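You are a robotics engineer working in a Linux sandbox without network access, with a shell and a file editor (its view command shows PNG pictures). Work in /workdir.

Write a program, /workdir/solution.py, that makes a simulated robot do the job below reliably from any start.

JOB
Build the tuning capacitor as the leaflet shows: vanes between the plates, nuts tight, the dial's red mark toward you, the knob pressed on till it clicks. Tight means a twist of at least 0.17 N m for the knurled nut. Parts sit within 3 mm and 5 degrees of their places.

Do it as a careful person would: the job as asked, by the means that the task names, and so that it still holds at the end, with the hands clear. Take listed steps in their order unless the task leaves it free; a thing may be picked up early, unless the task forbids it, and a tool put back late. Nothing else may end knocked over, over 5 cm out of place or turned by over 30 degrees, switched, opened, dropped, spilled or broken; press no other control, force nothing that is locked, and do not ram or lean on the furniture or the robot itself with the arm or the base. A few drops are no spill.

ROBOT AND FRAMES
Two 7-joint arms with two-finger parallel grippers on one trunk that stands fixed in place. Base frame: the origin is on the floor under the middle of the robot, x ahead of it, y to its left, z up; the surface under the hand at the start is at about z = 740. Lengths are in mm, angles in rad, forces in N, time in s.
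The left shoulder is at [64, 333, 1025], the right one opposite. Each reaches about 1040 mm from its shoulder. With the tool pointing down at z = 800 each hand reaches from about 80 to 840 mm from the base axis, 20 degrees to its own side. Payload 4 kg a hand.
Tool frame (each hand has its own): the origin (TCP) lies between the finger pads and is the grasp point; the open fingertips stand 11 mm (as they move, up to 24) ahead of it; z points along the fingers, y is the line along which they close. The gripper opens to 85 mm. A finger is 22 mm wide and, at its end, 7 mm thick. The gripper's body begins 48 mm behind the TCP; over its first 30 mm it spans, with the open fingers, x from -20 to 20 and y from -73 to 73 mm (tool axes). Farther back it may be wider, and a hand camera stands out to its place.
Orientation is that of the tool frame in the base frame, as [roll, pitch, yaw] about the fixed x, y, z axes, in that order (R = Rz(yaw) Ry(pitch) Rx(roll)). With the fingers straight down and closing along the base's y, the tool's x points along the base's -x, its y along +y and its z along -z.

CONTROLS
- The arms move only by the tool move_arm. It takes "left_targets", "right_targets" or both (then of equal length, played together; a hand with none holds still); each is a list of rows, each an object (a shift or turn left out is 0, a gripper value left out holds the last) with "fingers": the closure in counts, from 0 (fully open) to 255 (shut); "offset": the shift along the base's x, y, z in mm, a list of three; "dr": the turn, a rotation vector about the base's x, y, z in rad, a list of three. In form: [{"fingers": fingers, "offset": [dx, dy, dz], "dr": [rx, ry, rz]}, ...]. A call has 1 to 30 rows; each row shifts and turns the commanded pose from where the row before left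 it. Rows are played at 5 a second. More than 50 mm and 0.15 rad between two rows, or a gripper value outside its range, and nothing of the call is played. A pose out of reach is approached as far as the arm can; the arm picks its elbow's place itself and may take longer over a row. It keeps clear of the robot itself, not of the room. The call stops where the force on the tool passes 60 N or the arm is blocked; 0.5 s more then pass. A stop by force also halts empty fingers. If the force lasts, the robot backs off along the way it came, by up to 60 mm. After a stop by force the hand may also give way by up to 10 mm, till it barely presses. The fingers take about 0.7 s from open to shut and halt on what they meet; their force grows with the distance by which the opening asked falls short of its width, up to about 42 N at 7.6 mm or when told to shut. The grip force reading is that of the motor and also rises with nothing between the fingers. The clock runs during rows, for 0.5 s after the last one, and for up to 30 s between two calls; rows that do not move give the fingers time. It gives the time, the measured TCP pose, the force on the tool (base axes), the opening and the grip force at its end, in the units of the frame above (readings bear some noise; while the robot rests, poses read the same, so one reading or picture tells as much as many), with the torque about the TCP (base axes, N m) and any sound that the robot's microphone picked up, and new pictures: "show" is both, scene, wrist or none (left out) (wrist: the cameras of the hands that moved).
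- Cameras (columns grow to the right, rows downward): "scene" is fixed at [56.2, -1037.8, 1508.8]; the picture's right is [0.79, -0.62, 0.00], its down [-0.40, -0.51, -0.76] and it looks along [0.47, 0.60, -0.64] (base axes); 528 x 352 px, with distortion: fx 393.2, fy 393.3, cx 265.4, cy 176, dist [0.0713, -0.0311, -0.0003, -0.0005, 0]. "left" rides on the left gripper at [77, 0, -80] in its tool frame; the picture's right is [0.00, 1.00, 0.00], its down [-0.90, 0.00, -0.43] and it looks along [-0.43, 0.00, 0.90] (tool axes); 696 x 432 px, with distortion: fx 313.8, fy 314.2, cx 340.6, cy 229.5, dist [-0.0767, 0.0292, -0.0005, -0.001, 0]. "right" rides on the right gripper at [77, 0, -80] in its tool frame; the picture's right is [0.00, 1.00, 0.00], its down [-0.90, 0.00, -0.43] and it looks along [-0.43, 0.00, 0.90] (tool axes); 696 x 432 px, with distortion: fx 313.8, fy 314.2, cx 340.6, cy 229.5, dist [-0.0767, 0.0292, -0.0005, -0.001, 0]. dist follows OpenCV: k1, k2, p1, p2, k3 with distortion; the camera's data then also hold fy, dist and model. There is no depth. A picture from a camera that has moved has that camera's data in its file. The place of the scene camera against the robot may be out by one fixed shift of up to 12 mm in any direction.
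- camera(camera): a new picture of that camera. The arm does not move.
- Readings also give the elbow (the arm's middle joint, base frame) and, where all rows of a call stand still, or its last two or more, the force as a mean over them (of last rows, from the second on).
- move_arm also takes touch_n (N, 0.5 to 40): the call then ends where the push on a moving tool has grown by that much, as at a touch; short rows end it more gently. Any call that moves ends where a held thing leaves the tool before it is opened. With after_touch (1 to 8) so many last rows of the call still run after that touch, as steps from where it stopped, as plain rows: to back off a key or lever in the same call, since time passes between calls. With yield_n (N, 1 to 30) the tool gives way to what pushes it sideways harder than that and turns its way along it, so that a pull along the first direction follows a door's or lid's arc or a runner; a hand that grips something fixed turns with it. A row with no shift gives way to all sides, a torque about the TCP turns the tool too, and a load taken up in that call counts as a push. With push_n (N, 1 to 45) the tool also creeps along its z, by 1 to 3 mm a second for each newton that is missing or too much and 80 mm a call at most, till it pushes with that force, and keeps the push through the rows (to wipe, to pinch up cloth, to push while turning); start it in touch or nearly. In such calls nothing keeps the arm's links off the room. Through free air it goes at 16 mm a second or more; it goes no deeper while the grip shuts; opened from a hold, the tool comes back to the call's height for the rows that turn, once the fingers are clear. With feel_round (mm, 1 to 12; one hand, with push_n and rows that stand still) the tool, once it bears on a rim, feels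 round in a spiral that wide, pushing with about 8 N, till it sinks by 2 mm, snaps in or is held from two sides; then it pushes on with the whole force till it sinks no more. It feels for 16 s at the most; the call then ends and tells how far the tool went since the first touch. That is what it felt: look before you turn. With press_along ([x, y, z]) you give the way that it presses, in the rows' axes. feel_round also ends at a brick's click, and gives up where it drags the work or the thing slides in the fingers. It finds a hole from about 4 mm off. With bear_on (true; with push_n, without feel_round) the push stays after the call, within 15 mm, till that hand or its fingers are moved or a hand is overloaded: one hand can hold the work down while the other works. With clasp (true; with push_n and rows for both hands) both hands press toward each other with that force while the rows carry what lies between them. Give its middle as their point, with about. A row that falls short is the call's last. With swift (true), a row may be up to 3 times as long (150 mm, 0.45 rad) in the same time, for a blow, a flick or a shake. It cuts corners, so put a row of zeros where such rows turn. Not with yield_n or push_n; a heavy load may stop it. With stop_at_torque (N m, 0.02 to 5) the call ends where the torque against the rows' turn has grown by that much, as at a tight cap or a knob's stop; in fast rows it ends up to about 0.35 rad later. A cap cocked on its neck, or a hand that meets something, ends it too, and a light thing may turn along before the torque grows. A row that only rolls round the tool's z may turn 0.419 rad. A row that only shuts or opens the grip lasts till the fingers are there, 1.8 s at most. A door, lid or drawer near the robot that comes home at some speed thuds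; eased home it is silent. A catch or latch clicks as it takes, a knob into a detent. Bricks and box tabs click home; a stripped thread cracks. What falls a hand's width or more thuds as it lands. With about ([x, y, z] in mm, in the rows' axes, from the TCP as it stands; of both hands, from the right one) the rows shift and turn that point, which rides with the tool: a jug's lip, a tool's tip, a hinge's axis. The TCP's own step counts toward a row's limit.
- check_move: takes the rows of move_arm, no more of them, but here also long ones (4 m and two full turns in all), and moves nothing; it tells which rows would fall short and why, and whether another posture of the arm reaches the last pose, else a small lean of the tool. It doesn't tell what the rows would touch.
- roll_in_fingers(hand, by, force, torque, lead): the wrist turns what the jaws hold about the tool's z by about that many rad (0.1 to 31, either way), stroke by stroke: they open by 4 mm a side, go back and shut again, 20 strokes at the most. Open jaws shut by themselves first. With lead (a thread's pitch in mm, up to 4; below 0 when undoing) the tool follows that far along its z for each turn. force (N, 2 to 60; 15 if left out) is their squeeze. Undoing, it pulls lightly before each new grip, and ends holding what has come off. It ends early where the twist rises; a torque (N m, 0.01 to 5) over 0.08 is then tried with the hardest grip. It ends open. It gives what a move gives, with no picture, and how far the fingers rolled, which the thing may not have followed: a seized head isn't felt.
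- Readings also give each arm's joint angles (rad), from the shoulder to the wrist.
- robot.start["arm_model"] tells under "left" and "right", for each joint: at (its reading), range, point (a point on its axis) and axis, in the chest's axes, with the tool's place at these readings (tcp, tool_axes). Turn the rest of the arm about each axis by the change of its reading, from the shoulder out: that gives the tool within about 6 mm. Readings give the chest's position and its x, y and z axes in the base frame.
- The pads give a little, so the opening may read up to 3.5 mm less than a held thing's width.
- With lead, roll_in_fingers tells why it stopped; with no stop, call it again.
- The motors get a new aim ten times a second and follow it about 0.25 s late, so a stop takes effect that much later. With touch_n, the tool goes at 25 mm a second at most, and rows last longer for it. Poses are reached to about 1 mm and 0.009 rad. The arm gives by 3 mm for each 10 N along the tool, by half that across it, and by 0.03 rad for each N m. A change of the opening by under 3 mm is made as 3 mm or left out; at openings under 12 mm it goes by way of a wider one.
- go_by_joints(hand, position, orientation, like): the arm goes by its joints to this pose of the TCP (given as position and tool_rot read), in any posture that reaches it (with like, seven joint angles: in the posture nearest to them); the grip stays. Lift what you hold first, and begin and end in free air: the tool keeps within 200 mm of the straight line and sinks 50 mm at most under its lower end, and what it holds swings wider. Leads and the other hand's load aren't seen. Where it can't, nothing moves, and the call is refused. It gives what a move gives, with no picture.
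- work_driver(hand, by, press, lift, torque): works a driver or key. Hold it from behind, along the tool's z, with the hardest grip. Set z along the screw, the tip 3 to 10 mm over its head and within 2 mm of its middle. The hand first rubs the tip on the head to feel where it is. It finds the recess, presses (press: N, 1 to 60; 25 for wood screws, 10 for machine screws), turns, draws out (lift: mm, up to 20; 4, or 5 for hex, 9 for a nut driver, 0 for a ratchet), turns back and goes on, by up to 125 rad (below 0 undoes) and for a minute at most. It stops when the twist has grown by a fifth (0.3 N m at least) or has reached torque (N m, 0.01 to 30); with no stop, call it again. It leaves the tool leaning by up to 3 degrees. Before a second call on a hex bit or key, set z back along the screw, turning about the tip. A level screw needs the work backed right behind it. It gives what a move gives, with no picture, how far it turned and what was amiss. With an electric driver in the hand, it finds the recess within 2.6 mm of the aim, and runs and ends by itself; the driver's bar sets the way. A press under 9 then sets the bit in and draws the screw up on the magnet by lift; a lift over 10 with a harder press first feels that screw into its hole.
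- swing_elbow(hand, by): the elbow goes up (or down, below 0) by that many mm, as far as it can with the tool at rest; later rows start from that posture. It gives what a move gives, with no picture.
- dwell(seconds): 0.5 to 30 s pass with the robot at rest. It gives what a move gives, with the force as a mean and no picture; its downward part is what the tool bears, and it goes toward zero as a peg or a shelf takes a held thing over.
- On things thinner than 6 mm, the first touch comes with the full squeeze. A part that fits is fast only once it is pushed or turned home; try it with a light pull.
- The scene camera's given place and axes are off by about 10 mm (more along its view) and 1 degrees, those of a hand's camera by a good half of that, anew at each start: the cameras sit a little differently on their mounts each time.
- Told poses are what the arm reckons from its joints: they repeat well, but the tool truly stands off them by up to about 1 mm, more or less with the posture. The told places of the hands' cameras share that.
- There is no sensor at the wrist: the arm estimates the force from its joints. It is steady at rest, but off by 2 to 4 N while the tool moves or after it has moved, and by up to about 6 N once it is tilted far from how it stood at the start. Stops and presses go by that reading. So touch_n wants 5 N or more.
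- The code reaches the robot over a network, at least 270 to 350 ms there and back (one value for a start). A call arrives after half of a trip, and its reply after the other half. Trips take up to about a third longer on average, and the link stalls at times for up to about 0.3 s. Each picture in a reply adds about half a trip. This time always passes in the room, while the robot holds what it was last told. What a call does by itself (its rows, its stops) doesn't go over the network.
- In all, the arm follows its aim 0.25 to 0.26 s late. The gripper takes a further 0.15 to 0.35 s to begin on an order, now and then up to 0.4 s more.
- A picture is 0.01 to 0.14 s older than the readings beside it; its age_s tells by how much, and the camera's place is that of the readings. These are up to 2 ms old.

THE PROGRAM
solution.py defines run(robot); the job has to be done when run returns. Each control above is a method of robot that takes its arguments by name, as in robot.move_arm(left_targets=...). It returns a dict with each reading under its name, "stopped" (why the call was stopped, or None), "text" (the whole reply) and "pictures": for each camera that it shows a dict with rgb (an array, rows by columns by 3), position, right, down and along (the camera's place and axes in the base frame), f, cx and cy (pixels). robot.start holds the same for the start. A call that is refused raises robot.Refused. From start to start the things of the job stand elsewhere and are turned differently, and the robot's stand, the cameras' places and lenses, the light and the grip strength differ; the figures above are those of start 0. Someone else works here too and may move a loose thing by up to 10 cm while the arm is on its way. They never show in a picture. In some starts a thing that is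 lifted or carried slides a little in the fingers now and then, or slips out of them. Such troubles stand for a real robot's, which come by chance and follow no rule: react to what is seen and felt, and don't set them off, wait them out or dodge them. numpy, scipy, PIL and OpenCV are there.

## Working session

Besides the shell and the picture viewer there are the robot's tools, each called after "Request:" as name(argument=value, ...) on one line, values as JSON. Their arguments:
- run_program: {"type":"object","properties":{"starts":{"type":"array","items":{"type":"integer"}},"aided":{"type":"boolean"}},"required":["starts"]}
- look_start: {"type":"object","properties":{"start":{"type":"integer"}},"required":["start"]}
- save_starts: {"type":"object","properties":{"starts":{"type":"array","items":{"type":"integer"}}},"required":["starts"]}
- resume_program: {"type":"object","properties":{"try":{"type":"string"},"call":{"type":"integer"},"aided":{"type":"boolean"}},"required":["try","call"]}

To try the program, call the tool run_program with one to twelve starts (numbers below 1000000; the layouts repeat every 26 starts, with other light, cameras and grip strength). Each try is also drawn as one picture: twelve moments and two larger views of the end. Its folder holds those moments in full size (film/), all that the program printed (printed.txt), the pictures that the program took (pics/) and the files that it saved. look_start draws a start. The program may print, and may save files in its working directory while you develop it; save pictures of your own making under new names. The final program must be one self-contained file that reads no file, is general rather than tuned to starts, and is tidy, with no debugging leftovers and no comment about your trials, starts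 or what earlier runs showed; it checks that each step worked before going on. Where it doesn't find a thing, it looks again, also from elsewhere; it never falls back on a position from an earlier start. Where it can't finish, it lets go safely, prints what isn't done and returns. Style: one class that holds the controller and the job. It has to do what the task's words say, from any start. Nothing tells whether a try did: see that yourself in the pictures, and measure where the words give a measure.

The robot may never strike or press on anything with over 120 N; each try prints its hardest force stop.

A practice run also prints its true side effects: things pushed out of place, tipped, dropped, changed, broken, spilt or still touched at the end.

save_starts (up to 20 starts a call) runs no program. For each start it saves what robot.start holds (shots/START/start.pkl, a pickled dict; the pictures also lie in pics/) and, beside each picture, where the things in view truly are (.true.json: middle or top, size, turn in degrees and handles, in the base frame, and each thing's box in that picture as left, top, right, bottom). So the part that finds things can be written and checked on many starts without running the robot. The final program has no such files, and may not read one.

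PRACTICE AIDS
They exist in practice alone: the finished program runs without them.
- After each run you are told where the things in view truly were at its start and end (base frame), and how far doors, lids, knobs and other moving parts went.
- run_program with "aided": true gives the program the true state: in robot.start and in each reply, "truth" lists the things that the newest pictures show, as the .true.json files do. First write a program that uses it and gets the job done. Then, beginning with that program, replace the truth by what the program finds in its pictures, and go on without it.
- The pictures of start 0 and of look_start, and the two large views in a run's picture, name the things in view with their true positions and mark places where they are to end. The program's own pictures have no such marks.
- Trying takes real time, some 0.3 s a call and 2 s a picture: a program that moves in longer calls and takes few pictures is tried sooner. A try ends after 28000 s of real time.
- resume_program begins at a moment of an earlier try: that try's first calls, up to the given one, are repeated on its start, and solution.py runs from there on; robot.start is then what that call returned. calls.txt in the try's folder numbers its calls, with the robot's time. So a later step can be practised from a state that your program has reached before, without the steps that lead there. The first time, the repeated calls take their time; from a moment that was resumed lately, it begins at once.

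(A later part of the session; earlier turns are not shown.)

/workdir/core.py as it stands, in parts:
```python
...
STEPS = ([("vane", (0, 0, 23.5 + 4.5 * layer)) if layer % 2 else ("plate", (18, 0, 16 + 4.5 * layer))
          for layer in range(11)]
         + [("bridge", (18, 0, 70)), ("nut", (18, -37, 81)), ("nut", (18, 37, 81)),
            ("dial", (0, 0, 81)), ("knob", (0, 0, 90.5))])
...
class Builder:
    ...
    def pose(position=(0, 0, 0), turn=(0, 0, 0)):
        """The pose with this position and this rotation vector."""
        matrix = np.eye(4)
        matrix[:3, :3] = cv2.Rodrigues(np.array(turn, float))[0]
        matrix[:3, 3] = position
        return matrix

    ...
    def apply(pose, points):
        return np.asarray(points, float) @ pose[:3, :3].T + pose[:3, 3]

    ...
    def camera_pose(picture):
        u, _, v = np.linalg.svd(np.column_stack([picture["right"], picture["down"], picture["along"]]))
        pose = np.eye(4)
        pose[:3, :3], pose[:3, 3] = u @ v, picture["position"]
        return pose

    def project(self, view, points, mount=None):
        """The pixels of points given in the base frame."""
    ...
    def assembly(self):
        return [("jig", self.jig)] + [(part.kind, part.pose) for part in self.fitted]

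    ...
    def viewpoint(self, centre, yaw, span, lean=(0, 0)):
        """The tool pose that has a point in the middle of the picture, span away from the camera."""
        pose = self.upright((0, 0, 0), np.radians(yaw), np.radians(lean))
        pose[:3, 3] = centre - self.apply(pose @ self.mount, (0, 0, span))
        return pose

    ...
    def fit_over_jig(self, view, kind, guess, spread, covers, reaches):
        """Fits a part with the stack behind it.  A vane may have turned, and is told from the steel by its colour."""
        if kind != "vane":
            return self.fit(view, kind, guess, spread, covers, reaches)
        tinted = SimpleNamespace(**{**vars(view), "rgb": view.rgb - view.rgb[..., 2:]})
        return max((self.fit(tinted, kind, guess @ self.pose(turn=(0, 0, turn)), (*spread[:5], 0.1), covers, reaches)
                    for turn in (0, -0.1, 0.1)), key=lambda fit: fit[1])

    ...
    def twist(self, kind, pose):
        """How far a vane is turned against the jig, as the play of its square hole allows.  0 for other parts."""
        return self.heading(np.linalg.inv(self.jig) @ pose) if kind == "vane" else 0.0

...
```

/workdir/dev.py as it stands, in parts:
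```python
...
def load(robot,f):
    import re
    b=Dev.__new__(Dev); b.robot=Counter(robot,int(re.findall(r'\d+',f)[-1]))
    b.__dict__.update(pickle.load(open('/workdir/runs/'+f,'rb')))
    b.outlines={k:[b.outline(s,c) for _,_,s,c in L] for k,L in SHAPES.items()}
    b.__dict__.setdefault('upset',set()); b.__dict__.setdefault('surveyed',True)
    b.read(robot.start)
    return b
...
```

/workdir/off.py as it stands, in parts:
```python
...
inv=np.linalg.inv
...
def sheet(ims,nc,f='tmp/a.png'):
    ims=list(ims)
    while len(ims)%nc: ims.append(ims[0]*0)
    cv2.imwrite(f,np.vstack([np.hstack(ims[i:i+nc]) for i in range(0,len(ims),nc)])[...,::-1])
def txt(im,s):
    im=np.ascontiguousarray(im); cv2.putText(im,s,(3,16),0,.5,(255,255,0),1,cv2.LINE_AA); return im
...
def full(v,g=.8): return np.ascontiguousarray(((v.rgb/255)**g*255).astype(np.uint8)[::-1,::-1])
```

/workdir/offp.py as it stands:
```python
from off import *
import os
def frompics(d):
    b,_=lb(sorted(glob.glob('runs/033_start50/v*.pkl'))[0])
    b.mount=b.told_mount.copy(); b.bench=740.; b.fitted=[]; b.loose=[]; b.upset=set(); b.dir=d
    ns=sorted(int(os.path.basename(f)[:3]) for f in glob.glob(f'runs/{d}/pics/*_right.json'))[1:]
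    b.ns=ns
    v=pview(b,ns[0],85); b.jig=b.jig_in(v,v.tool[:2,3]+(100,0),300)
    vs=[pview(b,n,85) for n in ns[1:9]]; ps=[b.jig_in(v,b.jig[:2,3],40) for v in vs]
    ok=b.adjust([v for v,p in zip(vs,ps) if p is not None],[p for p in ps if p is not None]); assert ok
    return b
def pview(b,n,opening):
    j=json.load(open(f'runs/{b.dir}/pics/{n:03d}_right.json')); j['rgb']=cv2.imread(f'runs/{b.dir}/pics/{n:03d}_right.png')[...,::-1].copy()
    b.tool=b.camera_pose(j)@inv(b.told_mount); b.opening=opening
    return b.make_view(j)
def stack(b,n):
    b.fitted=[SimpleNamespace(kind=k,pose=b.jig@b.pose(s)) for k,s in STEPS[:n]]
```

```bash
cd /workdir && cat > t41.py <<'E'
from offp import *
import sys
# per run: the views from behind after each vane, and the last picture
rows=[]
for d in sorted(glob.glob('runs/%s_*'%sys.argv[1]))[int(sys.argv[2]):int(sys.argv[3])]:
    b=frompics(d[5:]); ims=[]; res=[]
    for k in (1,3,5,7,9):
        seat=b.apply(b.jig,STEPS[k][1]); want=b.viewpoint(seat,180,230); best=None
        for n in b.ns[9:]:
            j=json.load(open(f'{d}/pics/{n:03d}_right.json')); T=b.camera_pose(j)@inv(b.told_mount)
            if np.linalg.norm((T-want)[:3,3])<4 and T[:3,0]@want[:3,0]>.99: best=n
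        if best is None: ims.append(np.zeros((150,150,3),np.uint8)); res.append(None); continue
        v=pview(b,best,85); stack(b,k); place=b.jig@b.pose(STEPS[k][1])
        p,q=b.fit_over_jig(v,'vane',place,(.5,.5,2,.03,.03,.05),b.assembly(),(3,2,2)); res.append((round(q,2),round(float(np.degrees(b.twist('vane',p))),1)))
        c=b.project(v,seat[None])[0].round().astype(int); ims.append(full(v)[::-1,::-1][c[1]-75:c[1]+75,c[0]-75:c[0]+75])
    v=pview(b,b.ns[-1],50); c=b.project(v,b.apply(b.jig,(8,0,85))[None])[0].round().astype(int)
    im=cv2.copyMakeBorder(full(v)[::-1,::-1].copy(),200,200,200,200,0); ims.append(cv2.resize(im[c[1]+60:c[1]+340,c[0]+60:c[0]+340],(150,150),interpolation=cv2.INTER_AREA))
    print(d[5:],res); rows+= [txt(ims[0].copy(),d.split('start')[1])]+ims[1:]
sheet(rows,12)
E
python3 t41.py 043 0 12
```

```text
043_start104 [(1.0, 0.3), (0.99, -0.2), (1.0, 0.1), (0.99, -0.5), (1.0, -0.4)]
043_start105 [(0.8, -0.1), (0.9, -0.6), (0.82, 0.1), (0.86, 0.1), (0.84, -0.4)]
043_start106 [(0.94, -0.6), (0.95, -0.3), (0.97, -0.7), (0.97, -0.6), (0.97, -0.3)]
043_start107 [(0.86, -1.1), (0.84, 0.4), (0.87, 0.2), (0.87, -0.9), (0.9, -0.8)]
043_start108 [(0.78, 0.3), (0.79, 0.2), (0.82, -0.5), (0.85, -1.3), (0.86, -0.6)]
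043_start109 [(0.97, 0.1), (0.99, 0.2), (0.97, -0.3), (0.96, -0.2), (0.98, -0.0)]
043_start110 [(0.98, -0.9), (0.99, 0.4), (0.98, -0.0), (0.98, -0.0), (0.98, -0.3)]
043_start111 [(0.97, -0.5), (0.98, 0.2), (0.97, -0.7), (0.96, -0.4), (0.98, 0.1)]
043_start112 [(1.0, -1.2), (0.97, -0.0), (0.98, -0.3), (0.97, -0.3), (0.97, -0.3)]
043_start113 [(0.9, -1.2), (0.86, -0.6), (0.92, -0.8), (0.96, -0.4), (0.87, -0.1)]
043_start114 [(0.85, -0.4), (0.82, -0.2), (0.86, 0.0), (0.87, 0.5), (0.85, 0.7)]
043_start115 [(0.77, 0.6), (0.78, -0.3), (0.82, 0.5), (0.87, -0.2), (0.83, -0.4)]
```

View /workdir/tmp/a.png

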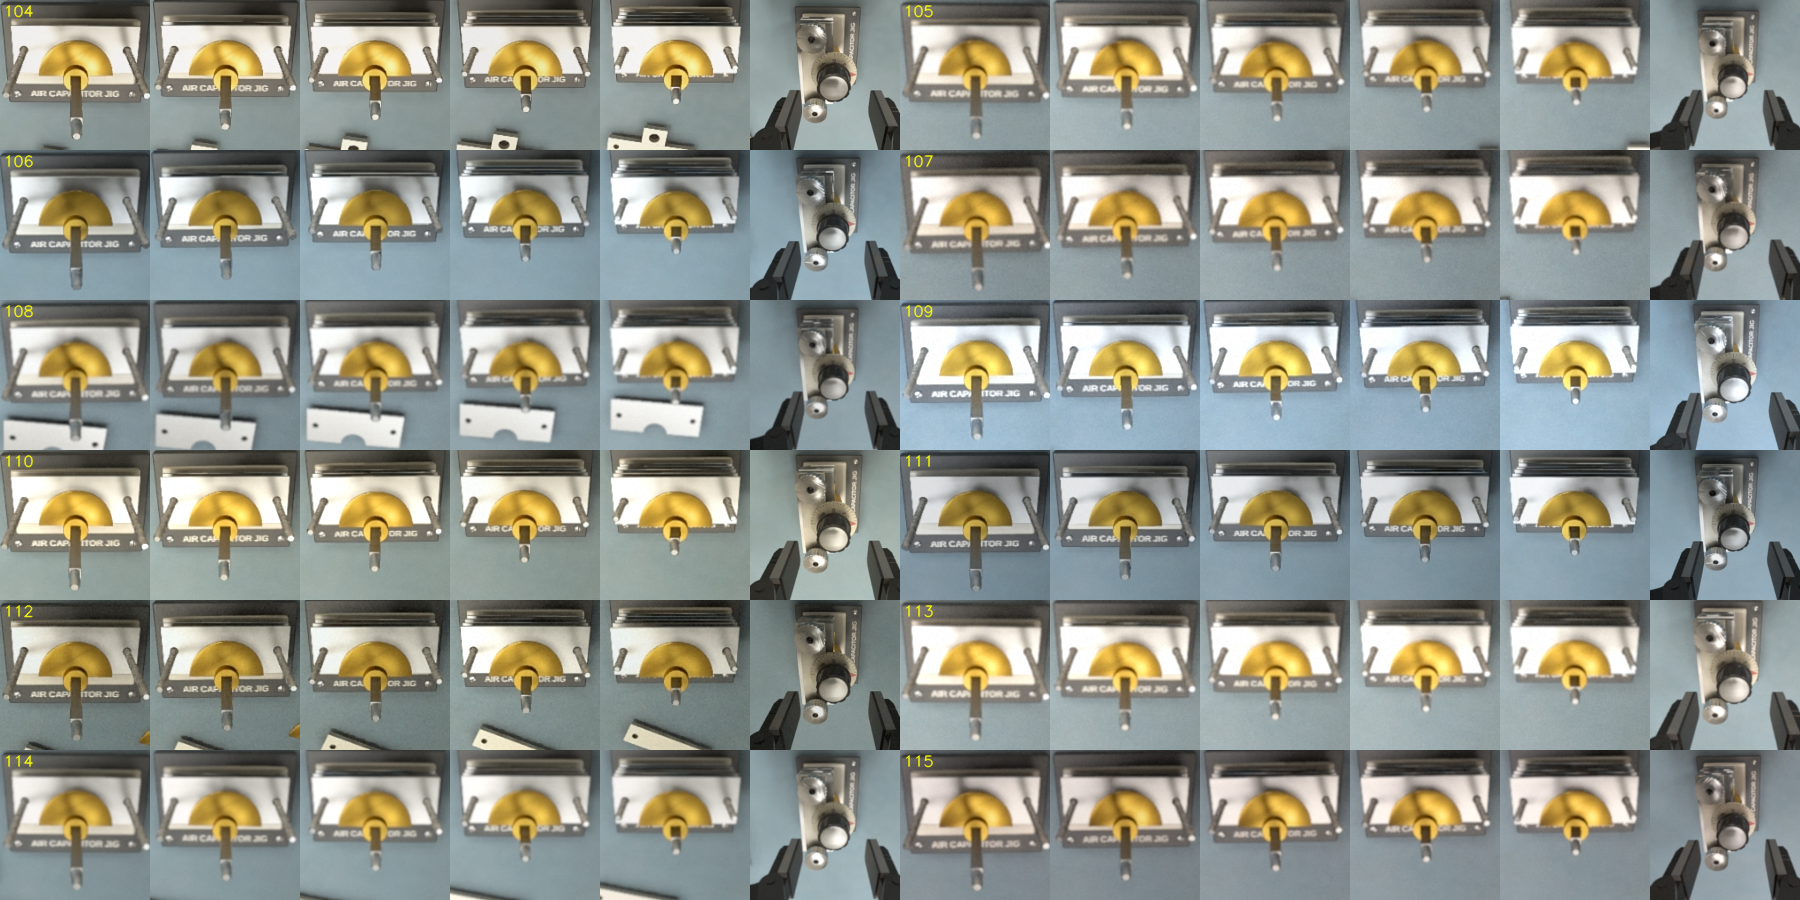

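Request:
run_program(starts=[116,117,118,119,120,121,122,123,124,125,126,127])

```text
start 116: the program ran to its end; ended at 1173 s after 404 calls; force stops 0; side effects: none; picture: runs/044_start116/film.png
truly, at the start (base frame, mm): stator plate middle [416.0, -373.0, 745.0], turned -88.0 degrees; rotor vane middle [445.0, -574.0, 745.0], turned -116.0 degrees; stator plate middle [429.0, -249.0, 745.0], turned -116.0 degrees; rotor vane middle [463.0, -653.0, 745.0], turned -104.0 degrees; stator plate middle [512.0, -317.0, 745.0], turned -107.0 degrees; rotor vane middle [436.0, -475.0, 745.0], turned -59.0 degrees; stator plate middle [547.0, -201.0, 745.0], turned 80.0 degrees; rotor vane middle [542.0, -607.0, 745.0], turned -105.0 degrees; stator plate middle [654.0, -362.0, 745.0], turned -32.0 degrees; rotor vane middle [663.0, -571.0, 745.0], turned -124.0 degrees; stator plate middle [671.0, -228.0, 745.0], turned -109.0 degrees; ceramic bridge middle [325.0, -485.0, 746.0], turned 115.0 degrees; tuning dial middle [575.0, -699.0, 745.0], turned -42.0 degrees; knurled nut middle [545.0, -792.0, 748.0], turned 103.0 degrees; knurled nut middle [393.0, -691.0, 748.0], turned 120.0 degrees; tuning knob middle [672.0, -644.0, 749.0], turned 165.0 degrees
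truly, at the end (base frame, mm): stator plate middle [543.0, -470.0, 760.0], turned -90.0 degrees; rotor vane middle [534.0, -470.0, 790.0], turned -90.0 degrees; stator plate middle [543.0, -470.0, 787.0], turned -90.0 degrees; stator plate middle [543.0, -470.0, 769.0], turned -90.0 degrees; rotor vane middle [534.0, -470.0, 772.0], turned -90.0 degrees; stator plate middle [543.0, -470.0, 796.0], turned -90.0 degrees; rotor vane middle [534.0, -470.0, 781.0], turned -90.0 degrees; stator plate middle [543.0, -470.0, 778.0], turned -90.0 degrees; rotor vane middle [533.0, -470.0, 799.0], turned -90.0 degrees; stator plate middle [543.0, -470.0, 805.0], turned -90.0 degrees; ceramic bridge middle [534.0, -470.0, 815.0], turned -90.0 degrees; tuning dial middle [525.0, -470.0, 825.0], turned -89.0 degrees; knurled nut middle [543.0, -433.0, 829.0], turned -96.0 degrees; knurled nut middle [543.0, -507.0, 829.0], turned -130.0 degrees; tuning knob middle [525.0, -470.0, 840.0], turned 14.0 degrees; signal lamp middle [571.0, 12.0, 768.0], turned -90.0 degrees
The capacitor is built.

start 117: the program ran to its end; ended at 1150 s after 406 calls; force stops 0; side effects: none; picture: runs/044_start117/film.png
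truly, at the start (base frame, mm): stator plate middle [481.0, -332.0, 745.0], turned -102.0 degrees; rotor vane middle [449.0, -580.0, 745.0], turned -107.0 degrees; stator plate middle [405.0, -274.0, 745.0], turned -69.0 degrees; rotor vane middle [530.0, -622.0, 745.0], turned -83.0 degrees; stator plate middle [568.0, -344.0, 745.0], turned -83.0 degrees; rotor vane middle [591.0, -578.0, 745.0], turned -80.0 degrees; stator plate middle [527.0, -190.0, 745.0], turned -80.0 degrees; rotor vane middle [594.0, -652.0, 745.0], turned -98.0 degrees; stator plate middle [668.0, -366.0, 745.0], turned -91.0 degrees; rotor vane middle [666.0, -582.0, 745.0], turned -96.0 degrees; stator plate middle [663.0, -237.0, 745.0], turned -57.0 degrees; ceramic bridge middle [458.0, -477.0, 746.0], turned -103.0 degrees; tuning dial middle [684.0, -683.0, 745.0], turned 0.0 degrees; knurled nut middle [468.0, -681.0, 748.0], turned 79.0 degrees; knurled nut middle [524.0, -740.0, 748.0], turned 127.0 degrees; tuning knob middle [601.0, -739.0, 749.0], turned 67.0 degrees
truly, at the end (base frame, mm): stator plate middle [593.0, -470.0, 778.0], turned -90.0 degrees; rotor vane middle [584.0, -470.0, 790.0], turned -90.0 degrees; stator plate middle [593.0, -470.0, 796.0], turned -90.0 degrees; rotor vane middle [584.0, -470.0, 808.0], turned -90.0 degrees; stator plate middle [593.0, -470.0, 760.0], turned -91.0 degrees; rotor vane middle [583.0, -470.0, 772.0], turned -90.0 degrees; stator plate middle [593.0, -470.0, 805.0], turned -90.0 degrees; rotor vane middle [583.0, -470.0, 799.0], turned -90.0 degrees; stator plate middle [593.0, -470.0, 769.0], turned -90.0 degrees; rotor vane middle [584.0, -470.0, 781.0], turned -90.0 degrees; stator plate middle [593.0, -470.0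, 787.0], turned -90.0 degrees; ceramic bridge middle [585.0, -470.0, 815.0], turned -90.0 degrees; tuning dial middle [575.0, -470.0, 825.0], turned -89.0 degrees; knurled nut middle [593.0, -507.0, 829.0], turned 180.0 degrees; knurled nut middle [593.0, -433.0, 829.0], turned -80.0 degrees; tuning knob middle [575.0, -470.0, 840.0], turned -74.0 degrees
The capacitor is built.

start 118: the program ran to its end; ended at 1172 s after 396 calls; force stops 0; side effects: none; picture: runs/044_start118/film.png
truly, at the start (base frame, mm): stator plate middle [458.0, -348.0, 745.0], turned -101.0 degrees; rotor vane middle [471.0, -594.0, 745.0], turned -83.0 degrees; stator plate middle [491.0, -194.0, 745.0], turned -110.0 degrees; rotor vane middle [506.0, -716.0, 745.0], turned -97.0 degrees; stator plate middle [570.0, -341.0, 745.0], turned -63.0 degrees; rotor vane middle [686.0, -498.0, 745.0], turned -100.0 degrees; stator plate middle [598.0, -217.0, 745.0], turned -97.0 degrees; rotor vane middle [584.0, -660.0, 745.0], turned 19.0 degrees; stator plate middle [671.0, -352.0, 745.0], turned 173.0 degrees; rotor vane middle [580.0, -584.0, 745.0], turned 99.0 degrees; stator plate middle [673.0, -218.0, 745.0], turned -90.0 degrees; ceramic bridge middle [451.0, -493.0, 746.0], turned 40.0 degrees; tuning dial middle [659.0, -596.0, 745.0], turned 4.0 degrees; knurled nut middle [432.0, -682.0, 748.0], turned 72.0 degrees; knurled nut middle [565.0, -741.0, 748.0], turned 95.0 degrees; tuning knob middle [640.0, -750.0, 749.0], turned 108.0 degrees
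truly, at the end (base frame, mm): stator plate middle [593.0, -470.0, 778.0], turned -90.0 degrees; stator plate middle [593.0, -470.0, 805.0], turned -90.0 degrees; stator plate middle [593.0, -470.0, 760.0], turned -90.0 degrees; rotor vane middle [584.0, -470.0, 772.0], turned -90.0 degrees; stator plate middle [593.0, -470.0, 787.0], turned -90.0 degrees; rotor vane middle [583.0, -470.0, 799.0], turned -90.0 degrees; stator plate middle [593.0, -470.0, 769.0], turned -90.0 degrees; rotor vane middle [584.0, -470.0, 781.0], turned -90.0 degrees; stator plate middle [593.0, -470.0, 796.0], turned -91.0 degrees; ceramic bridge middle [585.0, -470.0, 815.0], turned -90.0 degrees; tuning dial middle [575.0, -470.0, 825.0], turned -90.0 degrees; knurled nut middle [593.0, -507.0, 829.0], turned 172.0 degrees; knurled nut middle [593.0, -433.0, 829.0], turned -114.0 degrees; tuning knob middle [575.0, -470.0, 840.0], turned -32.0 degrees; white resistor plug middle [509.0, 12.0, 765.0], turned -90.0 degrees; tuning capacitor leaflet middle [850.0, -462.0, 873.0], turned -85.0 degrees
The capacitor is built.

start 119: the program ran to its end; ended at 1207 s after 415 calls; force stops 0; side effects: none; picture: runs/044_start119/film.png
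truly, at the start (base frame, mm): stator plate middle [424.0, -339.0, 745.0], turned -92.0 degrees; rotor vane middle [425.0, -551.0, 745.0], turned -85.0 degrees; stator plate middle [460.0, -187.0, 745.0], turned -104.0 degrees; rotor vane middle [464.0, -625.0, 745.0], turned -82.0 degrees; stator plate middle [499.0, -339.0, 745.0], turned -91.0 degrees; rotor vane middle [552.0, -583.0, 745.0], turned -85.0 degrees; stator plate middle [523.0, -196.0, 745.0], turned -93.0 degrees; rotor vane middle [526.0, -687.0, 745.0], turned -101.0 degrees; stator plate middle [599.0, -321.0, 745.0], turned -152.0 degrees; rotor vane middle [666.0, -589.0, 745.0], turned -98.0 degrees; stator plate middle [699.0, -239.0, 745.0], turned 15.0 degrees; ceramic bridge middle [636.0, -473.0, 746.0], turned -85.0 degrees; tuning dial middle [665.0, -693.0, 745.0], turned -3.0 degrees; knurled nut middle [473.0, -760.0, 748.0], turned -155.0 degrees; knurled nut middle [401.0, -650.0, 748.0], turned 83.0 degrees; tuning knob middle [560.0, -759.0, 749.0], turned 123.0 degrees
truly, at the end (base frame, mm): stator plate middle [543.0, -470.0, 769.0], turned -90.0 degrees; rotor vane middle [534.0, -470.0, 781.0], turned -90.0 degrees; stator plate middle [543.0, -470.0, 805.0], turned -90.0 degrees; rotor vane middle [534.0, -470.0, 790.0], turned -90.0 degrees; stator plate middle [543.0, -470.0, 760.0], turned -90.0 degrees; rotor vane middle [534.0, -470.0, 772.0], turned -89.0 degrees; stator plate middle [543.0, -470.0, 787.0], turned -90.0 degrees; stator plate middle [543.0, -470.0, 778.0], turned -90.0 degrees; rotor vane middle [534.0, -470.0, 799.0], turned -90.0 degrees; stator plate middle [543.0, -470.0, 796.0], turned -90.0 degrees; ceramic bridge middle [534.0, -470.0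, 815.0], turned -90.0 degrees; tuning dial middle [525.0, -470.0, 825.0], turned -89.0 degrees; knurled nut middle [543.0, -433.0, 829.0], turned 35.0 degrees; knurled nut middle [543.0, -507.0, 829.0], turned -177.0 degrees; tuning knob middle [525.0, -470.0, 840.0], turned -10.0 degrees; white resistor plug middle [459.0, 12.0, 765.0], turned -90.0 degrees
The capacitor is built.

start 120: the program ran to its end; ended at 1281 s after 442 calls; force stops 0; side effects: none; picture: runs/044_start120/film.png
truly, at the start (base frame, mm): stator plate middle [513.0, -354.0, 745.0], turned -52.0 degrees; rotor vane middle [522.0, -550.0, 745.0], turned -108.0 degrees; stator plate middle [460.0, -238.0, 745.0], turned -82.0 degrees; rotor vane middle [500.0, -687.0, 745.0], turned -63.0 degrees; stator plate middle [645.0, -338.0, 745.0], turned -91.0 degrees; rotor vane middle [612.0, -590.0, 745.0], turned -64.0 degrees; stator plate middle [639.0, -205.0, 745.0], turned -112.0 degrees; rotor vane middle [566.0, -707.0, 745.0], turned -98.0 degrees; stator plate middle [732.0, -400.0, 745.0], turned -92.0 degrees; rotor vane middle [708.0, -595.0, 745.0], turned 148.0 degrees; stator plate middle [729.0, -201.0, 745.0], turned -91.0 degrees; ceramic bridge middle [499.0, -447.0, 746.0], turned -166.0 degrees; tuning dial middle [687.0, -687.0, 745.0], turned -1.0 degrees; knurled nut middle [437.0, -692.0, 748.0], turned -165.0 degrees; knurled nut middle [502.0, -621.0, 748.0], turned 89.0 degrees; tuning knob middle [699.0, -769.0, 749.0], turned 68.0 degrees
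truly, at the end (base frame, mm): stator plate middle [643.0, -469.0, 769.0], turned -90.0 degrees; rotor vane middle [634.0, -470.0, 781.0], turned -90.0 degrees; stator plate middle [643.0, -470.0, 796.0], turned -90.0 degrees; stator plate middle [643.0, -470.0, 760.0], turned -91.0 degrees; rotor vane middle [634.0, -470.0, 772.0], turned -90.0 degrees; stator plate middle [643.0, -470.0, 778.0], turned -90.0 degrees; rotor vane middle [634.0, -470.0, 799.0], turned -90.0 degrees; stator plate middle [643.0, -470.0, 805.0], turned -90.0 degrees; rotor vane middle [634.0, -470.0, 790.0], turned -90.0 degrees; stator plate middle [643.0, -470.0, 787.0], turned -90.0 degrees; ceramic bridge middle [634.0, -469.0, 815.0], turned -90.0 degrees; tuning dial middle [625.0, -469.0, 825.0], turned -89.0 degrees; knurled nut middle [643.0, -433.0, 829.0], turned -9.0 degrees; knurled nut middle [643.0, -507.0, 829.0], turned 180.0 degrees; tuning knob middle [625.0, -470.0, 840.0], turned -71.0 degrees; tuning capacitor leaflet middle [881.0, -463.0, 873.0], turned -85.0 degrees
The capacitor is built.

start 121: the program ran to its end; ended at 1242 s after 439 calls; force stops 0; side effects: none; picture: runs/044_start121/film.png
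truly, at the start (base frame, mm): stator plate middle [420.0, -347.0, 745.0], turned 141.0 degrees; rotor vane middle [393.0, -462.0, 745.0], turned -71.0 degrees; stator plate middle [434.0, -235.0, 745.0], turned -65.0 degrees; rotor vane middle [483.0, -635.0, 745.0], turned -91.0 degrees; stator plate middle [551.0, -337.0, 745.0], turned -100.0 degrees; rotor vane middle [434.0, -540.0, 745.0], turned -61.0 degrees; stator plate middle [523.0, -189.0, 745.0], turned -94.0 degrees; rotor vane middle [543.0, -644.0, 745.0], turned -82.0 degrees; stator plate middle [645.0, -332.0, 745.0], turned -104.0 degrees; rotor vane middle [607.0, -601.0, 745.0], turned -86.0 degrees; stator plate middle [642.0, -216.0, 745.0], turned -75.0 degrees; ceramic bridge middle [635.0, -493.0, 746.0], turned 60.0 degrees; tuning dial middle [635.0, -688.0, 745.0], turned -13.0 degrees; knurled nut middle [377.0, -663.0, 748.0], turned -1.0 degrees; knurled nut middle [425.0, -705.0, 748.0], turned 89.0 degrees; tuning knob middle [487.0, -749.0, 749.0], turned 86.0 degrees
truly, at the end (base frame, mm): stator plate middle [543.0, -470.0, 769.0], turned -90.0 degrees; rotor vane middle [534.0, -470.0, 781.0], turned -90.0 degrees; stator plate middle [543.0, -470.0, 787.0], turned -90.0 degrees; rotor vane middle [534.0, -470.0, 799.0], turned -90.0 degrees; stator plate middle [543.0, -470.0, 760.0], turned -90.0 degrees; rotor vane middle [534.0, -470.0, 772.0], turned -90.0 degrees; stator plate middle [543.0, -470.0, 796.0], turned -91.0 degrees; rotor vane middle [534.0, -470.0, 808.0], turned -91.0 degrees; stator plate middle [543.0, -470.0, 778.0], turned -90.0 degrees; rotor vane middle [534.0, -470.0, 790.0], turned -90.0 degrees; stator plate middle [543.0, -470.0,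 805.0], turned -90.0 degrees; ceramic bridge middle [534.0, -470.0, 815.0], turned -90.0 degrees; tuning dial middle [525.0, -470.0, 825.0], turned -89.0 degrees; knurled nut middle [543.0, -507.0, 829.0], turned 111.0 degrees; knurled nut middle [543.0, -433.0, 829.0], turned -81.0 degrees; tuning knob middle [525.0, -470.0, 840.0], turned -54.0 degrees
The capacitor is built.

start 122: the program ran to its end; ended at 1184 s after 412 calls; force stops 0; side effects: none; picture: runs/044_start122/film.png
truly, at the start (base frame, mm): stator plate middle [458.0, -431.0, 745.0], turned -95.0 degrees; rotor vane middle [478.0, -566.0, 745.0], turned -104.0 degrees; stator plate middle [419.0, -241.0, 745.0], turned -110.0 degrees; rotor vane middle [527.0, -660.0, 745.0], turned -114.0 degrees; stator plate middle [545.0, -326.0, 745.0], turned -82.0 degrees; rotor vane middle [550.0, -580.0, 745.0], turned -92.0 degrees; stator plate middle [595.0, -186.0, 745.0], turned -81.0 degrees; rotor vane middle [591.0, -684.0, 745.0], turned -90.0 degrees; stator plate middle [686.0, -331.0, 745.0], turned -100.0 degrees; rotor vane middle [678.0, -572.0, 745.0], turned -75.0 degrees; stator plate middle [678.0, -209.0, 745.0], turned -66.0 degrees; ceramic bridge middle [688.0, -447.0, 746.0], turned -46.0 degrees; tuning dial middle [707.0, -658.0, 745.0], turned 141.0 degrees; knurled nut middle [427.0, -661.0, 748.0], turned 75.0 degrees; knurled nut middle [518.0, -784.0, 748.0], turned 170.0 degrees; tuning knob middle [583.0, -753.0, 749.0], turned 59.0 degrees
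truly, at the end (base frame, mm): stator plate middle [593.0, -470.0, 760.0], turned -91.0 degrees; rotor vane middle [584.0, -470.0, 790.0], turned -90.0 degrees; stator plate middle [593.0, -470.0, 787.0], turned -90.0 degrees; rotor vane middle [584.0, -470.0, 799.0], turned -90.0 degrees; stator plate middle [593.0, -470.0, 769.0], turned -90.0 degrees; rotor vane middle [584.0, -470.0, 772.0], turned -90.0 degrees; stator plate middle [593.0, -470.0, 805.0], turned -90.0 degrees; stator plate middle [593.0, -469.0, 778.0], turned -90.0 degrees; rotor vane middle [584.0, -470.0, 781.0], turned -90.0 degrees; stator plate middle [593.0, -469.0, 796.0], turned -90.0 degrees; ceramic bridge middle [584.0, -470.0, 815.0], turned -90.0 degrees; tuning dial middle [575.0, -469.0, 825.0], turned -91.0 degrees; knurled nut middle [593.0, -507.0, 829.0], turned 176.0 degrees; knurled nut middle [593.0, -433.0, 829.0], turned -14.0 degrees; tuning knob middle [575.0, -470.0, 840.0], turned -70.0 degrees; white resistor plug middle [509.0, 12.0, 765.0], turned -90.0 degrees
The capacitor is built.

start 123: the program ran to its end; ended at 1149 s after 396 calls; force stops 0; side effects: none; picture: runs/044_start123/film.png
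truly, at the start (base frame, mm): stator plate middle [525.0, -335.0, 745.0], turned -78.0 degrees; rotor vane middle [486.0, -547.0, 745.0], turned -83.0 degrees; stator plate middle [403.0, -335.0, 745.0], turned -98.0 degrees; rotor vane middle [529.0, -648.0, 745.0], turned -111.0 degrees; stator plate middle [593.0, -329.0, 745.0], turned -88.0 degrees; rotor vane middle [690.0, -492.0, 745.0], turned -48.0 degrees; stator plate middle [488.0, -186.0, 745.0], turned -89.0 degrees; rotor vane middle [593.0, -660.0, 745.0], turned -94.0 degrees; stator plate middle [689.0, -381.0, 745.0], turned 34.0 degrees; rotor vane middle [666.0, -595.0, 745.0], turned -70.0 degrees; stator plate middle [584.0, -197.0, 745.0], turned -83.0 degrees; ceramic bridge middle [425.0, -449.0, 746.0], turned -140.0 degrees; tuning dial middle [669.0, -675.0, 745.0], turned 19.0 degrees; knurled nut middle [439.0, -656.0, 748.0], turned 92.0 degrees; knurled nut middle [571.0, -793.0, 748.0], turned 79.0 degrees; tuning knob middle [636.0, -751.0, 749.0], turned -124.0 degrees
truly, at the end (base frame, mm): stator plate middle [593.0, -470.0, 769.0], turned -90.0 degrees; stator plate middle [593.0, -470.0, 787.0], turned -90.0 degrees; stator plate middle [593.0, -470.0, 760.0], turned -90.0 degrees; rotor vane middle [583.0, -470.0, 772.0], turned -90.0 degrees; stator plate middle [593.0, -470.0, 805.0], turned -90.0 degrees; stator plate middle [593.0, -470.0, 778.0], turned -90.0 degrees; rotor vane middle [584.0, -470.0, 790.0], turned -90.0 degrees; stator plate middle [593.0, -470.0, 796.0], turned -90.0 degrees; ceramic bridge middle [584.0, -470.0, 815.0], turned -90.0 degrees; tuning dial middle [575.0, -470.0, 825.0], turned -90.0 degrees; knurled nut middle [593.0, -507.0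, 829.0], turned -168.0 degrees; knurled nut middle [593.0, -433.0, 829.0], turned -100.0 degrees; tuning knob middle [575.0, -470.0, 840.0], turned 98.0 degrees; tuning capacitor leaflet middle [855.0, -540.0, 873.0], turned -90.0 degrees; white resistor plug middle [509.0, 12.0, 765.0], turned -90.0 degrees; orange blade fuse middle [565.0, 12.0, 763.0], turned -90.0 degrees
The capacitor is built.

start 124: the program ran to its end; ended at 1163 s after 401 calls; force stops 0; side effects: none; picture: runs/044_start124/film.png
truly, at the start (base frame, mm): stator plate middle [477.0, -353.0, 745.0], turned -72.0 degrees; rotor vane middle [451.0, -492.0, 745.0], turned -86.0 degrees; stator plate middle [518.0, -238.0, 745.0], turned -91.0 degrees; rotor vane middle [469.0, -617.0, 745.0], turned -66.0 degrees; stator plate middle [578.0, -341.0, 745.0], turned -83.0 degrees; rotor vane middle [565.0, -577.0, 745.0], turned 141.0 degrees; stator plate middle [579.0, -190.0, 745.0], turned -82.0 degrees; rotor vane middle [539.0, -669.0, 745.0], turned -83.0 degrees; stator plate middle [673.0, -336.0, 745.0], turned -111.0 degrees; rotor vane middle [643.0, -578.0, 745.0], turned -92.0 degrees; stator plate middle [765.0, -251.0, 745.0], turned -120.0 degrees; ceramic bridge middle [380.0, -332.0, 746.0], turned 132.0 degrees; tuning dial middle [641.0, -650.0, 745.0], turned 6.0 degrees; knurled nut middle [422.0, -740.0, 748.0], turned 127.0 degrees; knurled nut middle [469.0, -735.0, 748.0], turned 84.0 degrees; tuning knob middle [568.0, -759.0, 749.0], turned 5.0 degrees
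truly, at the end (base frame, mm): stator plate middle [593.0, -470.0, 769.0], turned -90.0 degrees; rotor vane middle [584.0, -470.0, 790.0], turned -90.0 degrees; stator plate middle [593.0, -470.0, 796.0], turned -90.0 degrees; stator plate middle [593.0, -470.0, 760.0], turned -91.0 degrees; rotor vane middle [584.0, -470.0, 772.0], turned -90.0 degrees; stator plate middle [593.0, -470.0, 787.0], turned -90.0 degrees; stator plate middle [593.0, -470.0, 778.0], turned -90.0 degrees; rotor vane middle [584.0, -470.0, 781.0], turned -90.0 degrees; stator plate middle [593.0, -470.0, 805.0], turned -90.0 degrees; ceramic bridge middle [585.0, -470.0, 815.0], turned -90.0 degrees; tuning dial middle [575.0, -470.0, 825.0], turned -90.0 degrees; knurled nut middle [593.0, -433.0, 829.0], turned -52.0 degrees; knurled nut middle [593.0, -507.0, 829.0], turned -176.0 degrees; tuning knob middle [575.0, -470.0, 840.0], turned -134.0 degrees; tuning capacitor leaflet middle [859.0, -547.0, 873.0], turned -101.0 degrees; white resistor plug middle [509.0, 12.0, 765.0], turned -90.0 degrees
The capacitor is built.

start 125: the program ran to its end; ended at 1260 s after 425 calls; force stops 0; side effects: none; picture: runs/044_start125/film.png
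truly, at the start (base frame, mm): stator plate middle [493.0, -362.0, 745.0], turned -75.0 degrees; rotor vane middle [506.0, -584.0, 745.0], turned -90.0 degrees; stator plate middle [484.0, -243.0, 745.0], turned -77.0 degrees; rotor vane middle [539.0, -689.0, 745.0], turned -88.0 degrees; stator plate middle [587.0, -350.0, 745.0], turned -92.0 degrees; rotor vane middle [594.0, -603.0, 745.0], turned -11.0 degrees; stator plate middle [552.0, -192.0, 745.0], turned -94.0 degrees; rotor vane middle [592.0, -670.0, 745.0], turned -93.0 degrees; stator plate middle [685.0, -407.0, 745.0], turned -97.0 degrees; rotor vane middle [676.0, -523.0, 745.0], turned -63.0 degrees; stator plate middle [759.0, -220.0, 745.0], turned 76.0 degrees; ceramic bridge middle [492.0, -486.0, 746.0], turned 108.0 degrees; tuning dial middle [685.0, -677.0, 745.0], turned -10.0 degrees; knurled nut middle [464.0, -643.0, 748.0], turned 72.0 degrees; knurled nut middle [517.0, -785.0, 748.0], turned 98.0 degrees; tuning knob middle [667.0, -739.0, 749.0], turned -178.0 degrees
truly, at the end (base frame, mm): stator plate middle [593.0, -470.0, 778.0], turned -90.0 degrees; rotor vane middle [584.0, -470.0, 781.0], turned -90.0 degrees; stator plate middle [593.0, -470.0, 787.0], turned -90.0 degrees; rotor vane middle [584.0, -470.0, 808.0], turned -90.0 degrees; stator plate middle [593.0, -470.0, 760.0], turned -89.0 degrees; rotor vane middle [584.0, -470.0, 790.0], turned -90.0 degrees; stator plate middle [593.0, -470.0, 796.0], turned -91.0 degrees; rotor vane middle [584.0, -470.0, 799.0], turned -90.0 degrees; stator plate middle [593.0, -470.0, 769.0], turned -90.0 degrees; rotor vane middle [584.0, -470.0, 772.0], turned -90.0 degrees; stator plate middle [593.0, -470.0,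 805.0], turned -90.0 degrees; ceramic bridge middle [584.0, -470.0, 815.0], turned -90.0 degrees; tuning dial middle [575.0, -470.0, 825.0], turned -90.0 degrees; knurled nut middle [593.0, -507.0, 829.0], turned 173.0 degrees; knurled nut middle [593.0, -433.0, 829.0], turned -104.0 degrees; tuning knob middle [575.0, -470.0, 840.0], turned 42.0 degrees
The capacitor is built.

start 126: the program ran to its end; ended at 1166 s after 409 calls; force stops 0; side effects: none; picture: runs/044_start126/film.png
truly, at the start (base frame, mm): stator plate middle [438.0, -382.0, 745.0], turned -91.0 degrees; rotor vane middle [404.0, -599.0, 745.0], turned -85.0 degrees; stator plate middle [457.0, -263.0, 745.0], turned -68.0 degrees; rotor vane middle [398.0, -675.0, 745.0], turned -91.0 degrees; stator plate middle [520.0, -401.0, 745.0], turned -95.0 degrees; rotor vane middle [505.0, -633.0, 745.0], turned -85.0 degrees; stator plate middle [539.0, -274.0, 745.0], turned -79.0 degrees; rotor vane middle [518.0, -746.0, 745.0], turned -81.0 degrees; stator plate middle [597.0, -401.0, 745.0], turned -98.0 degrees; rotor vane middle [639.0, -554.0, 745.0], turned -120.0 degrees; stator plate middle [620.0, -246.0, 745.0], turned 93.0 degrees; ceramic bridge middle [398.0, -493.0, 746.0], turned -155.0 degrees; tuning dial middle [595.0, -703.0, 745.0], turned -24.0 degrees; knurled nut middle [400.0, -784.0, 748.0], turned 120.0 degrees; knurled nut middle [652.0, -791.0, 748.0], turned 114.0 degrees; tuning knob middle [682.0, -674.0, 749.0], turned 109.0 degrees
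truly, at the end (base frame, mm): stator plate middle [543.0, -520.0, 778.0], turned -90.0 degrees; rotor vane middle [534.0, -520.0, 790.0], turned -90.0 degrees; stator plate middle [543.0, -520.0, 796.0], turned -90.0 degrees; rotor vane middle [534.0, -520.0, 799.0], turned -90.0 degrees; stator plate middle [543.0, -520.0, 760.0], turned -90.0 degrees; rotor vane middle [534.0, -520.0, 772.0], turned -91.0 degrees; stator plate middle [543.0, -520.0, 787.0], turned -90.0 degrees; rotor vane middle [534.0, -520.0, 808.0], turned -90.0 degrees; stator plate middle [543.0, -520.0, 769.0], turned -90.0 degrees; rotor vane middle [534.0, -520.0, 781.0], turned -90.0 degrees; stator plate middle [543.0, -520.0, 805.0], turned -90.0 degrees; ceramic bridge middle [534.0, -520.0, 815.0], turned -90.0 degrees; tuning dial middle [525.0, -520.0, 825.0], turned -90.0 degrees; knurled nut middle [543.0, -557.0, 829.0], turned -130.0 degrees; knurled nut middle [543.0, -483.0, 829.0], turned -86.0 degrees; tuning knob middle [525.0, -520.0, 840.0], turned -41.0 degrees
The capacitor is built.

start 127: the program ran to its end; ended at 1193 s after 409 calls; force stops 0; side effects: none; picture: runs/044_start127/film.png
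truly, at the start (base frame, mm): stator plate middle [502.0, -358.0, 745.0], turned -114.0 degrees; rotor vane middle [534.0, -597.0, 745.0], turned -90.0 degrees; stator plate middle [453.0, -225.0, 745.0], turned -103.0 degrees; rotor vane middle [442.0, -614.0, 745.0], turned -123.0 degrees; stator plate middle [574.0, -346.0, 745.0], turned -90.0 degrees; rotor vane middle [591.0, -597.0, 745.0], turned -87.0 degrees; stator plate middle [536.0, -200.0, 745.0], turned -76.0 degrees; rotor vane middle [547.0, -678.0, 745.0], turned -85.0 degrees; stator plate middle [660.0, -344.0, 745.0], turned 81.0 degrees; rotor vane middle [680.0, -487.0, 745.0], turned -70.0 degrees; stator plate middle [644.0, -208.0, 745.0], turned 72.0 degrees; ceramic bridge middle [459.0, -462.0, 746.0], turned -156.0 degrees; tuning dial middle [660.0, -572.0, 745.0], turned -113.0 degrees; knurled nut middle [605.0, -797.0, 748.0], turned 62.0 degrees; knurled nut middle [470.0, -709.0, 748.0], turned 96.0 degrees; tuning knob middle [766.0, -687.0, 749.0], turned 112.0 degrees
truly, at the end (base frame, mm): stator plate middle [593.0, -470.0, 769.0], turned -90.0 degrees; rotor vane middle [584.0, -470.0, 790.0], turned -90.0 degrees; stator plate middle [593.0, -470.0, 805.0], turned -90.0 degrees; rotor vane middle [584.0, -470.0, 799.0], turned -90.0 degrees; stator plate middle [593.0, -470.0, 760.0], turned -90.0 degrees; rotor vane middle [584.0, -470.0, 781.0], turned -90.0 degrees; stator plate middle [593.0, -470.0, 796.0], turned -90.0 degrees; stator plate middle [593.0, -470.0, 778.0], turned -90.0 degrees; rotor vane middle [584.0, -470.0, 772.0], turned -90.0 degrees; stator plate middle [593.0, -470.0, 787.0], turned -90.0 degrees; ceramic bridge middle [585.0, -470.0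, 815.0], turned -90.0 degrees; tuning dial middle [575.0, -470.0, 825.0], turned -89.0 degrees; knurled nut middle [593.0, -433.0, 829.0], turned -143.0 degrees; knurled nut middle [593.0, -507.0, 829.0], turned -164.0 degrees; tuning knob middle [575.0, -470.0, 840.0], turned -48.0 degrees; tuning capacitor leaflet middle [851.0, -377.0, 873.0], turned -99.0 degrees
The capacitor is built.
```

Request:
run_program(starts=[128,129])

```text
start 128: the program ran to its end; ended at 1367 s after 433 calls; force stops 0; side effects: none; picture: runs/045_start128/film.png
truly, at the start (base frame, mm): stator plate middle [504.0, -344.0, 745.0], turned -113.0 degrees; rotor vane middle [508.0, -572.0, 745.0], turned -90.0 degrees; stator plate middle [464.0, -196.0, 745.0], turned -86.0 degrees; rotor vane middle [397.0, -628.0, 745.0], turned -72.0 degrees; stator plate middle [591.0, -338.0, 745.0], turned -91.0 degrees; rotor vane middle [579.0, -584.0, 745.0], turned 151.0 degrees; stator plate middle [550.0, -209.0, 745.0], turned -59.0 degrees; rotor vane middle [502.0, -682.0, 745.0], turned -121.0 degrees; stator plate middle [673.0, -371.0, 745.0], turned 177.0 degrees; rotor vane middle [678.0, -528.0, 745.0], turned -95.0 degrees; stator plate middle [687.0, -283.0, 745.0], turned -106.0 degrees; ceramic bridge middle [420.0, -486.0, 746.0], turned -76.0 degrees; tuning dial middle [640.0, -670.0, 745.0], turned -19.0 degrees; knurled nut middle [528.0, -780.0, 748.0], turned 123.0 degrees; knurled nut middle [460.0, -768.0, 748.0], turned 99.0 degrees; tuning knob middle [582.0, -721.0, 749.0], turned 3.0 degrees
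truly, at the end (base frame, mm): stator plate middle [593.0, -470.0, 778.0], turned -90.0 degrees; rotor vane middle [584.0, -470.0, 790.0], turned -90.0 degrees; stator plate middle [593.0, -470.0, 805.0], turned -90.0 degrees; rotor vane middle [584.0, -470.0, 808.0], turned -90.0 degrees; stator plate middle [593.0, -470.0, 760.0], turned -90.0 degrees; rotor vane middle [584.0, -470.0, 772.0], turned -89.0 degrees; stator plate middle [593.0, -470.0, 796.0], turned -90.0 degrees; rotor vane middle [583.0, -470.0, 799.0], turned -90.0 degrees; stator plate middle [593.0, -470.0, 769.0], turned -90.0 degrees; rotor vane middle [584.0, -470.0, 781.0], turned -90.0 degrees; stator plate middle [593.0, -470.0, 787.0], turned -90.0 degrees; ceramic bridge middle [585.0, -470.0, 815.0], turned -90.0 degrees; tuning dial middle [575.0, -470.0, 825.0], turned -90.0 degrees; knurled nut middle [593.0, -507.0, 829.0], turned -136.0 degrees; knurled nut middle [593.0, -433.0, 829.0], turned -96.0 degrees; tuning knob middle [575.0, -470.0, 840.0], turned -137.0 degrees
The capacitor is built.

start 129: the program ran to its end; ended at 1200 s after 418 calls; force stops 0; side effects: none; picture: runs/045_start129/film.png
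truly, at the start (base frame, mm): stator plate middle [521.0, -346.0, 745.0], turned -84.0 degrees; rotor vane middle [525.0, -579.0, 745.0], turned 61.0 degrees; stator plate middle [546.0, -217.0, 745.0], turned -69.0 degrees; rotor vane middle [469.0, -659.0, 745.0], turned -117.0 degrees; stator plate middle [631.0, -355.0, 745.0], turned -79.0 degrees; rotor vane middle [733.0, -503.0, 745.0], turned -117.0 degrees; stator plate middle [636.0, -227.0, 745.0], turned -99.0 degrees; rotor vane middle [620.0, -619.0, 745.0], turned -68.0 degrees; stator plate middle [721.0, -404.0, 745.0], turned -90.0 degrees; rotor vane middle [727.0, -600.0, 745.0], turned -82.0 degrees; stator plate middle [748.0, -204.0, 745.0], turned 57.0 degrees; ceramic bridge middle [455.0, -466.0, 746.0], turned -99.0 degrees; tuning dial middle [738.0, -689.0, 745.0], turned -13.0 degrees; knurled nut middle [472.0, -739.0, 748.0], turned 97.0 degrees; knurled nut middle [551.0, -773.0, 748.0], turned 75.0 degrees; tuning knob middle [675.0, -743.0, 749.0], turned 122.0 degrees
truly, at the end (base frame, mm): stator plate middle [643.0, -469.0, 778.0], turned -90.0 degrees; rotor vane middle [634.0, -470.0, 781.0], turned -90.0 degrees; stator plate middle [643.0, -469.0, 796.0], turned -90.0 degrees; rotor vane middle [634.0, -470.0, 808.0], turned -90.0 degrees; stator plate middle [643.0, -470.0, 760.0], turned -90.0 degrees; rotor vane middle [634.0, -470.0, 772.0], turned -90.0 degrees; stator plate middle [643.0, -469.0, 787.0], turned -90.0 degrees; rotor vane middle [634.0, -470.0, 790.0], turned -90.0 degrees; stator plate middle [643.0, -470.0, 769.0], turned -90.0 degrees; rotor vane middle [634.0, -470.0, 799.0], turned -90.0 degrees; stator plate middle [643.0, -470.0,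 805.0], turned -90.0 degrees; ceramic bridge middle [635.0, -470.0, 815.0], turned -90.0 degrees; tuning dial middle [625.0, -470.0, 825.0], turned -91.0 degrees; knurled nut middle [643.0, -507.0, 829.0], turned -162.0 degrees; knurled nut middle [643.0, -433.0, 829.0], turned -128.0 degrees; tuning knob middle [625.0, -470.0, 840.0], turned -29.0 degrees
The capacitor is built.
```

```bash
cd /workdir && python3 t41.py '04[45]' 0 14 && cp tmp/a.png tmp/b.png && cat > t42.py <<'E'
from offp import *
ims=[]; tot=0
for d in sorted(glob.glob('runs/04[345]_*')):
    b=frompics(d[5:]); ev=[]; P={}
    for n in b.ns:
        j=json.load(open(f'{d}/pics/{n:03d}_right.json')); P[n]=b.camera_pose(j)@inv(b.told_mount)
    ns=b.ns[9:]; first=[i for i,n in enumerate(ns) if np.linalg.norm((P[n]@b.told_mount)[:3,3]-b.jig[:3,3]-(0,140,300))<25]
    # pictures taken beside the jig with a part in the hand
    carries=[n for n in ns if 75<np.linalg.norm((P[n]-b.jig)[:2,3])<160 and 128<P[n][2,3]-b.bench<147]
    print(d[5:],'pics',len(b.ns),'surveys',[ns[i] for i in first],'carries',len(carries))
    for i in first[1:]:
        for k in (i-1,):
            n=ns[k]; v=pview(b,n,40); im=cv2.resize(full(v)[20:330,170:540],(259,217),interpolation=cv2.INTER_AREA)
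            ims.append(txt(im,'%s %d (+%d) z%d'%(d.split('start')[1],n,ns[i]-n,P[n][2,3]-b.bench)))
print(len(ims)); sheet(ims,7)
E
python3 t42.py
```

```text
044_start116 [(0.98, -0.6), (0.99, -0.3), (0.98, -0.0), (0.99, -0.4), (1.0, -0.3)]
044_start117 [(0.98, -0.1), (0.96, -0.0), (0.98, -0.5), (0.97, -0.7), (0.97, -0.8)]
044_start118 [(0.98, -0.1), (0.99, -0.4), (0.98, -0.6), (0.99, 0.0), (0.98, -0.4)]
044_start119 [(0.99, 0.9), (0.97, 0.1), (0.99, 0.3), (0.99, -0.1), (0.99, 0.1)]
044_start120 [(0.96, -0.3), (0.97, -0.1), (0.98, -0.1), (0.97, -0.6), (0.96, -0.8)]
044_start121 [(0.99, 0.4), (0.97, -0.3), (0.99, 0.3), (0.98, -0.4), (0.98, -1.0)]
044_start122 [(0.99, -0.7), (0.96, -0.1), (0.99, -0.2), (0.96, -0.5), (0.99, -0.5)]
044_start123 [(0.98, 0.2), (0.96, 0.3), (0.98, -0.2), (0.96, -0.1), (0.97, -0.3)]
044_start124 [(0.84, -0.0), (0.92, -0.1), (0.88, -0.2), (0.86, -0.1), (0.89, 0.3)]
044_start125 [(1.0, -0.2), (0.99, -0.2), (1.0, -0.5), (0.99, -0.3), (0.98, -0.4)]
044_start126 [(0.98, -0.8), (0.98, -0.2), (0.98, -0.6), (0.98, -0.7), (0.97, -0.8)]
044_start127 [(0.98, -0.1), (0.98, -0.1), (0.98, -0.3), (0.98, -0.3), (0.98, -0.5)]
045_start128 [(0.97, 0.2), (0.98, -0.6), (0.98, -0.2), (0.96, -0.4), (0.97, -0.3)]
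045_start129 [(0.99, -0.6), (0.99, 0.3), (0.99, -0.0), (0.99, -0.5), (0.99, -0.5)]
043_start104 pics 99 surveys [27, 414] carries 16
043_start105 pics 97 surveys [27] carries 16
043_start106 pics 94 surveys [27] carries 15
043_start107 pics 110 surveys [27, 272, 283, 368] carries 15
043_start108 pics 100 surveys [27, 289] carries 15
043_start109 pics 100 surveys [27, 200] carries 15
043_start110 pics 96 surveys [27] carries 15
043_start111 pics 94 surveys [27] carries 15
043_start112 pics 102 surveys [27, 431] carries 15
043_start113 pics 101 surveys [27] carries 17
043_start114 pics 94 surveys [27] carries 15
043_start115 pics 99 surveys [27, 156] carries 15
044_start116 pics 93 surveys [26] carries 16
044_start117 pics 95 surveys [27] carries 15
044_start118 pics 93 surveys [27] carries 15
044_start119 pics 94 surveys [27] carries 15
044_start120 pics 105 surveys [27, 203, 314] carries 15
044_start121 pics 104 surveys [27, 165, 277] carries 15
044_start122 pics 98 surveys [27, 434] carries 15
044_start123 pics 93 surveys [27] carries 15
044_start124 pics 94 surveys [26] carries 15
044_start125 pics 95 surveys [27] carries 15
044_start126 pics 95 surveys [27] carries 16
044_start127 pics 94 surveys [27] carries 16
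045_start128 pics 103 surveys [27, 297, 314] carries 15
045_start129 pics 95 surveys [27] carries 15
15
```

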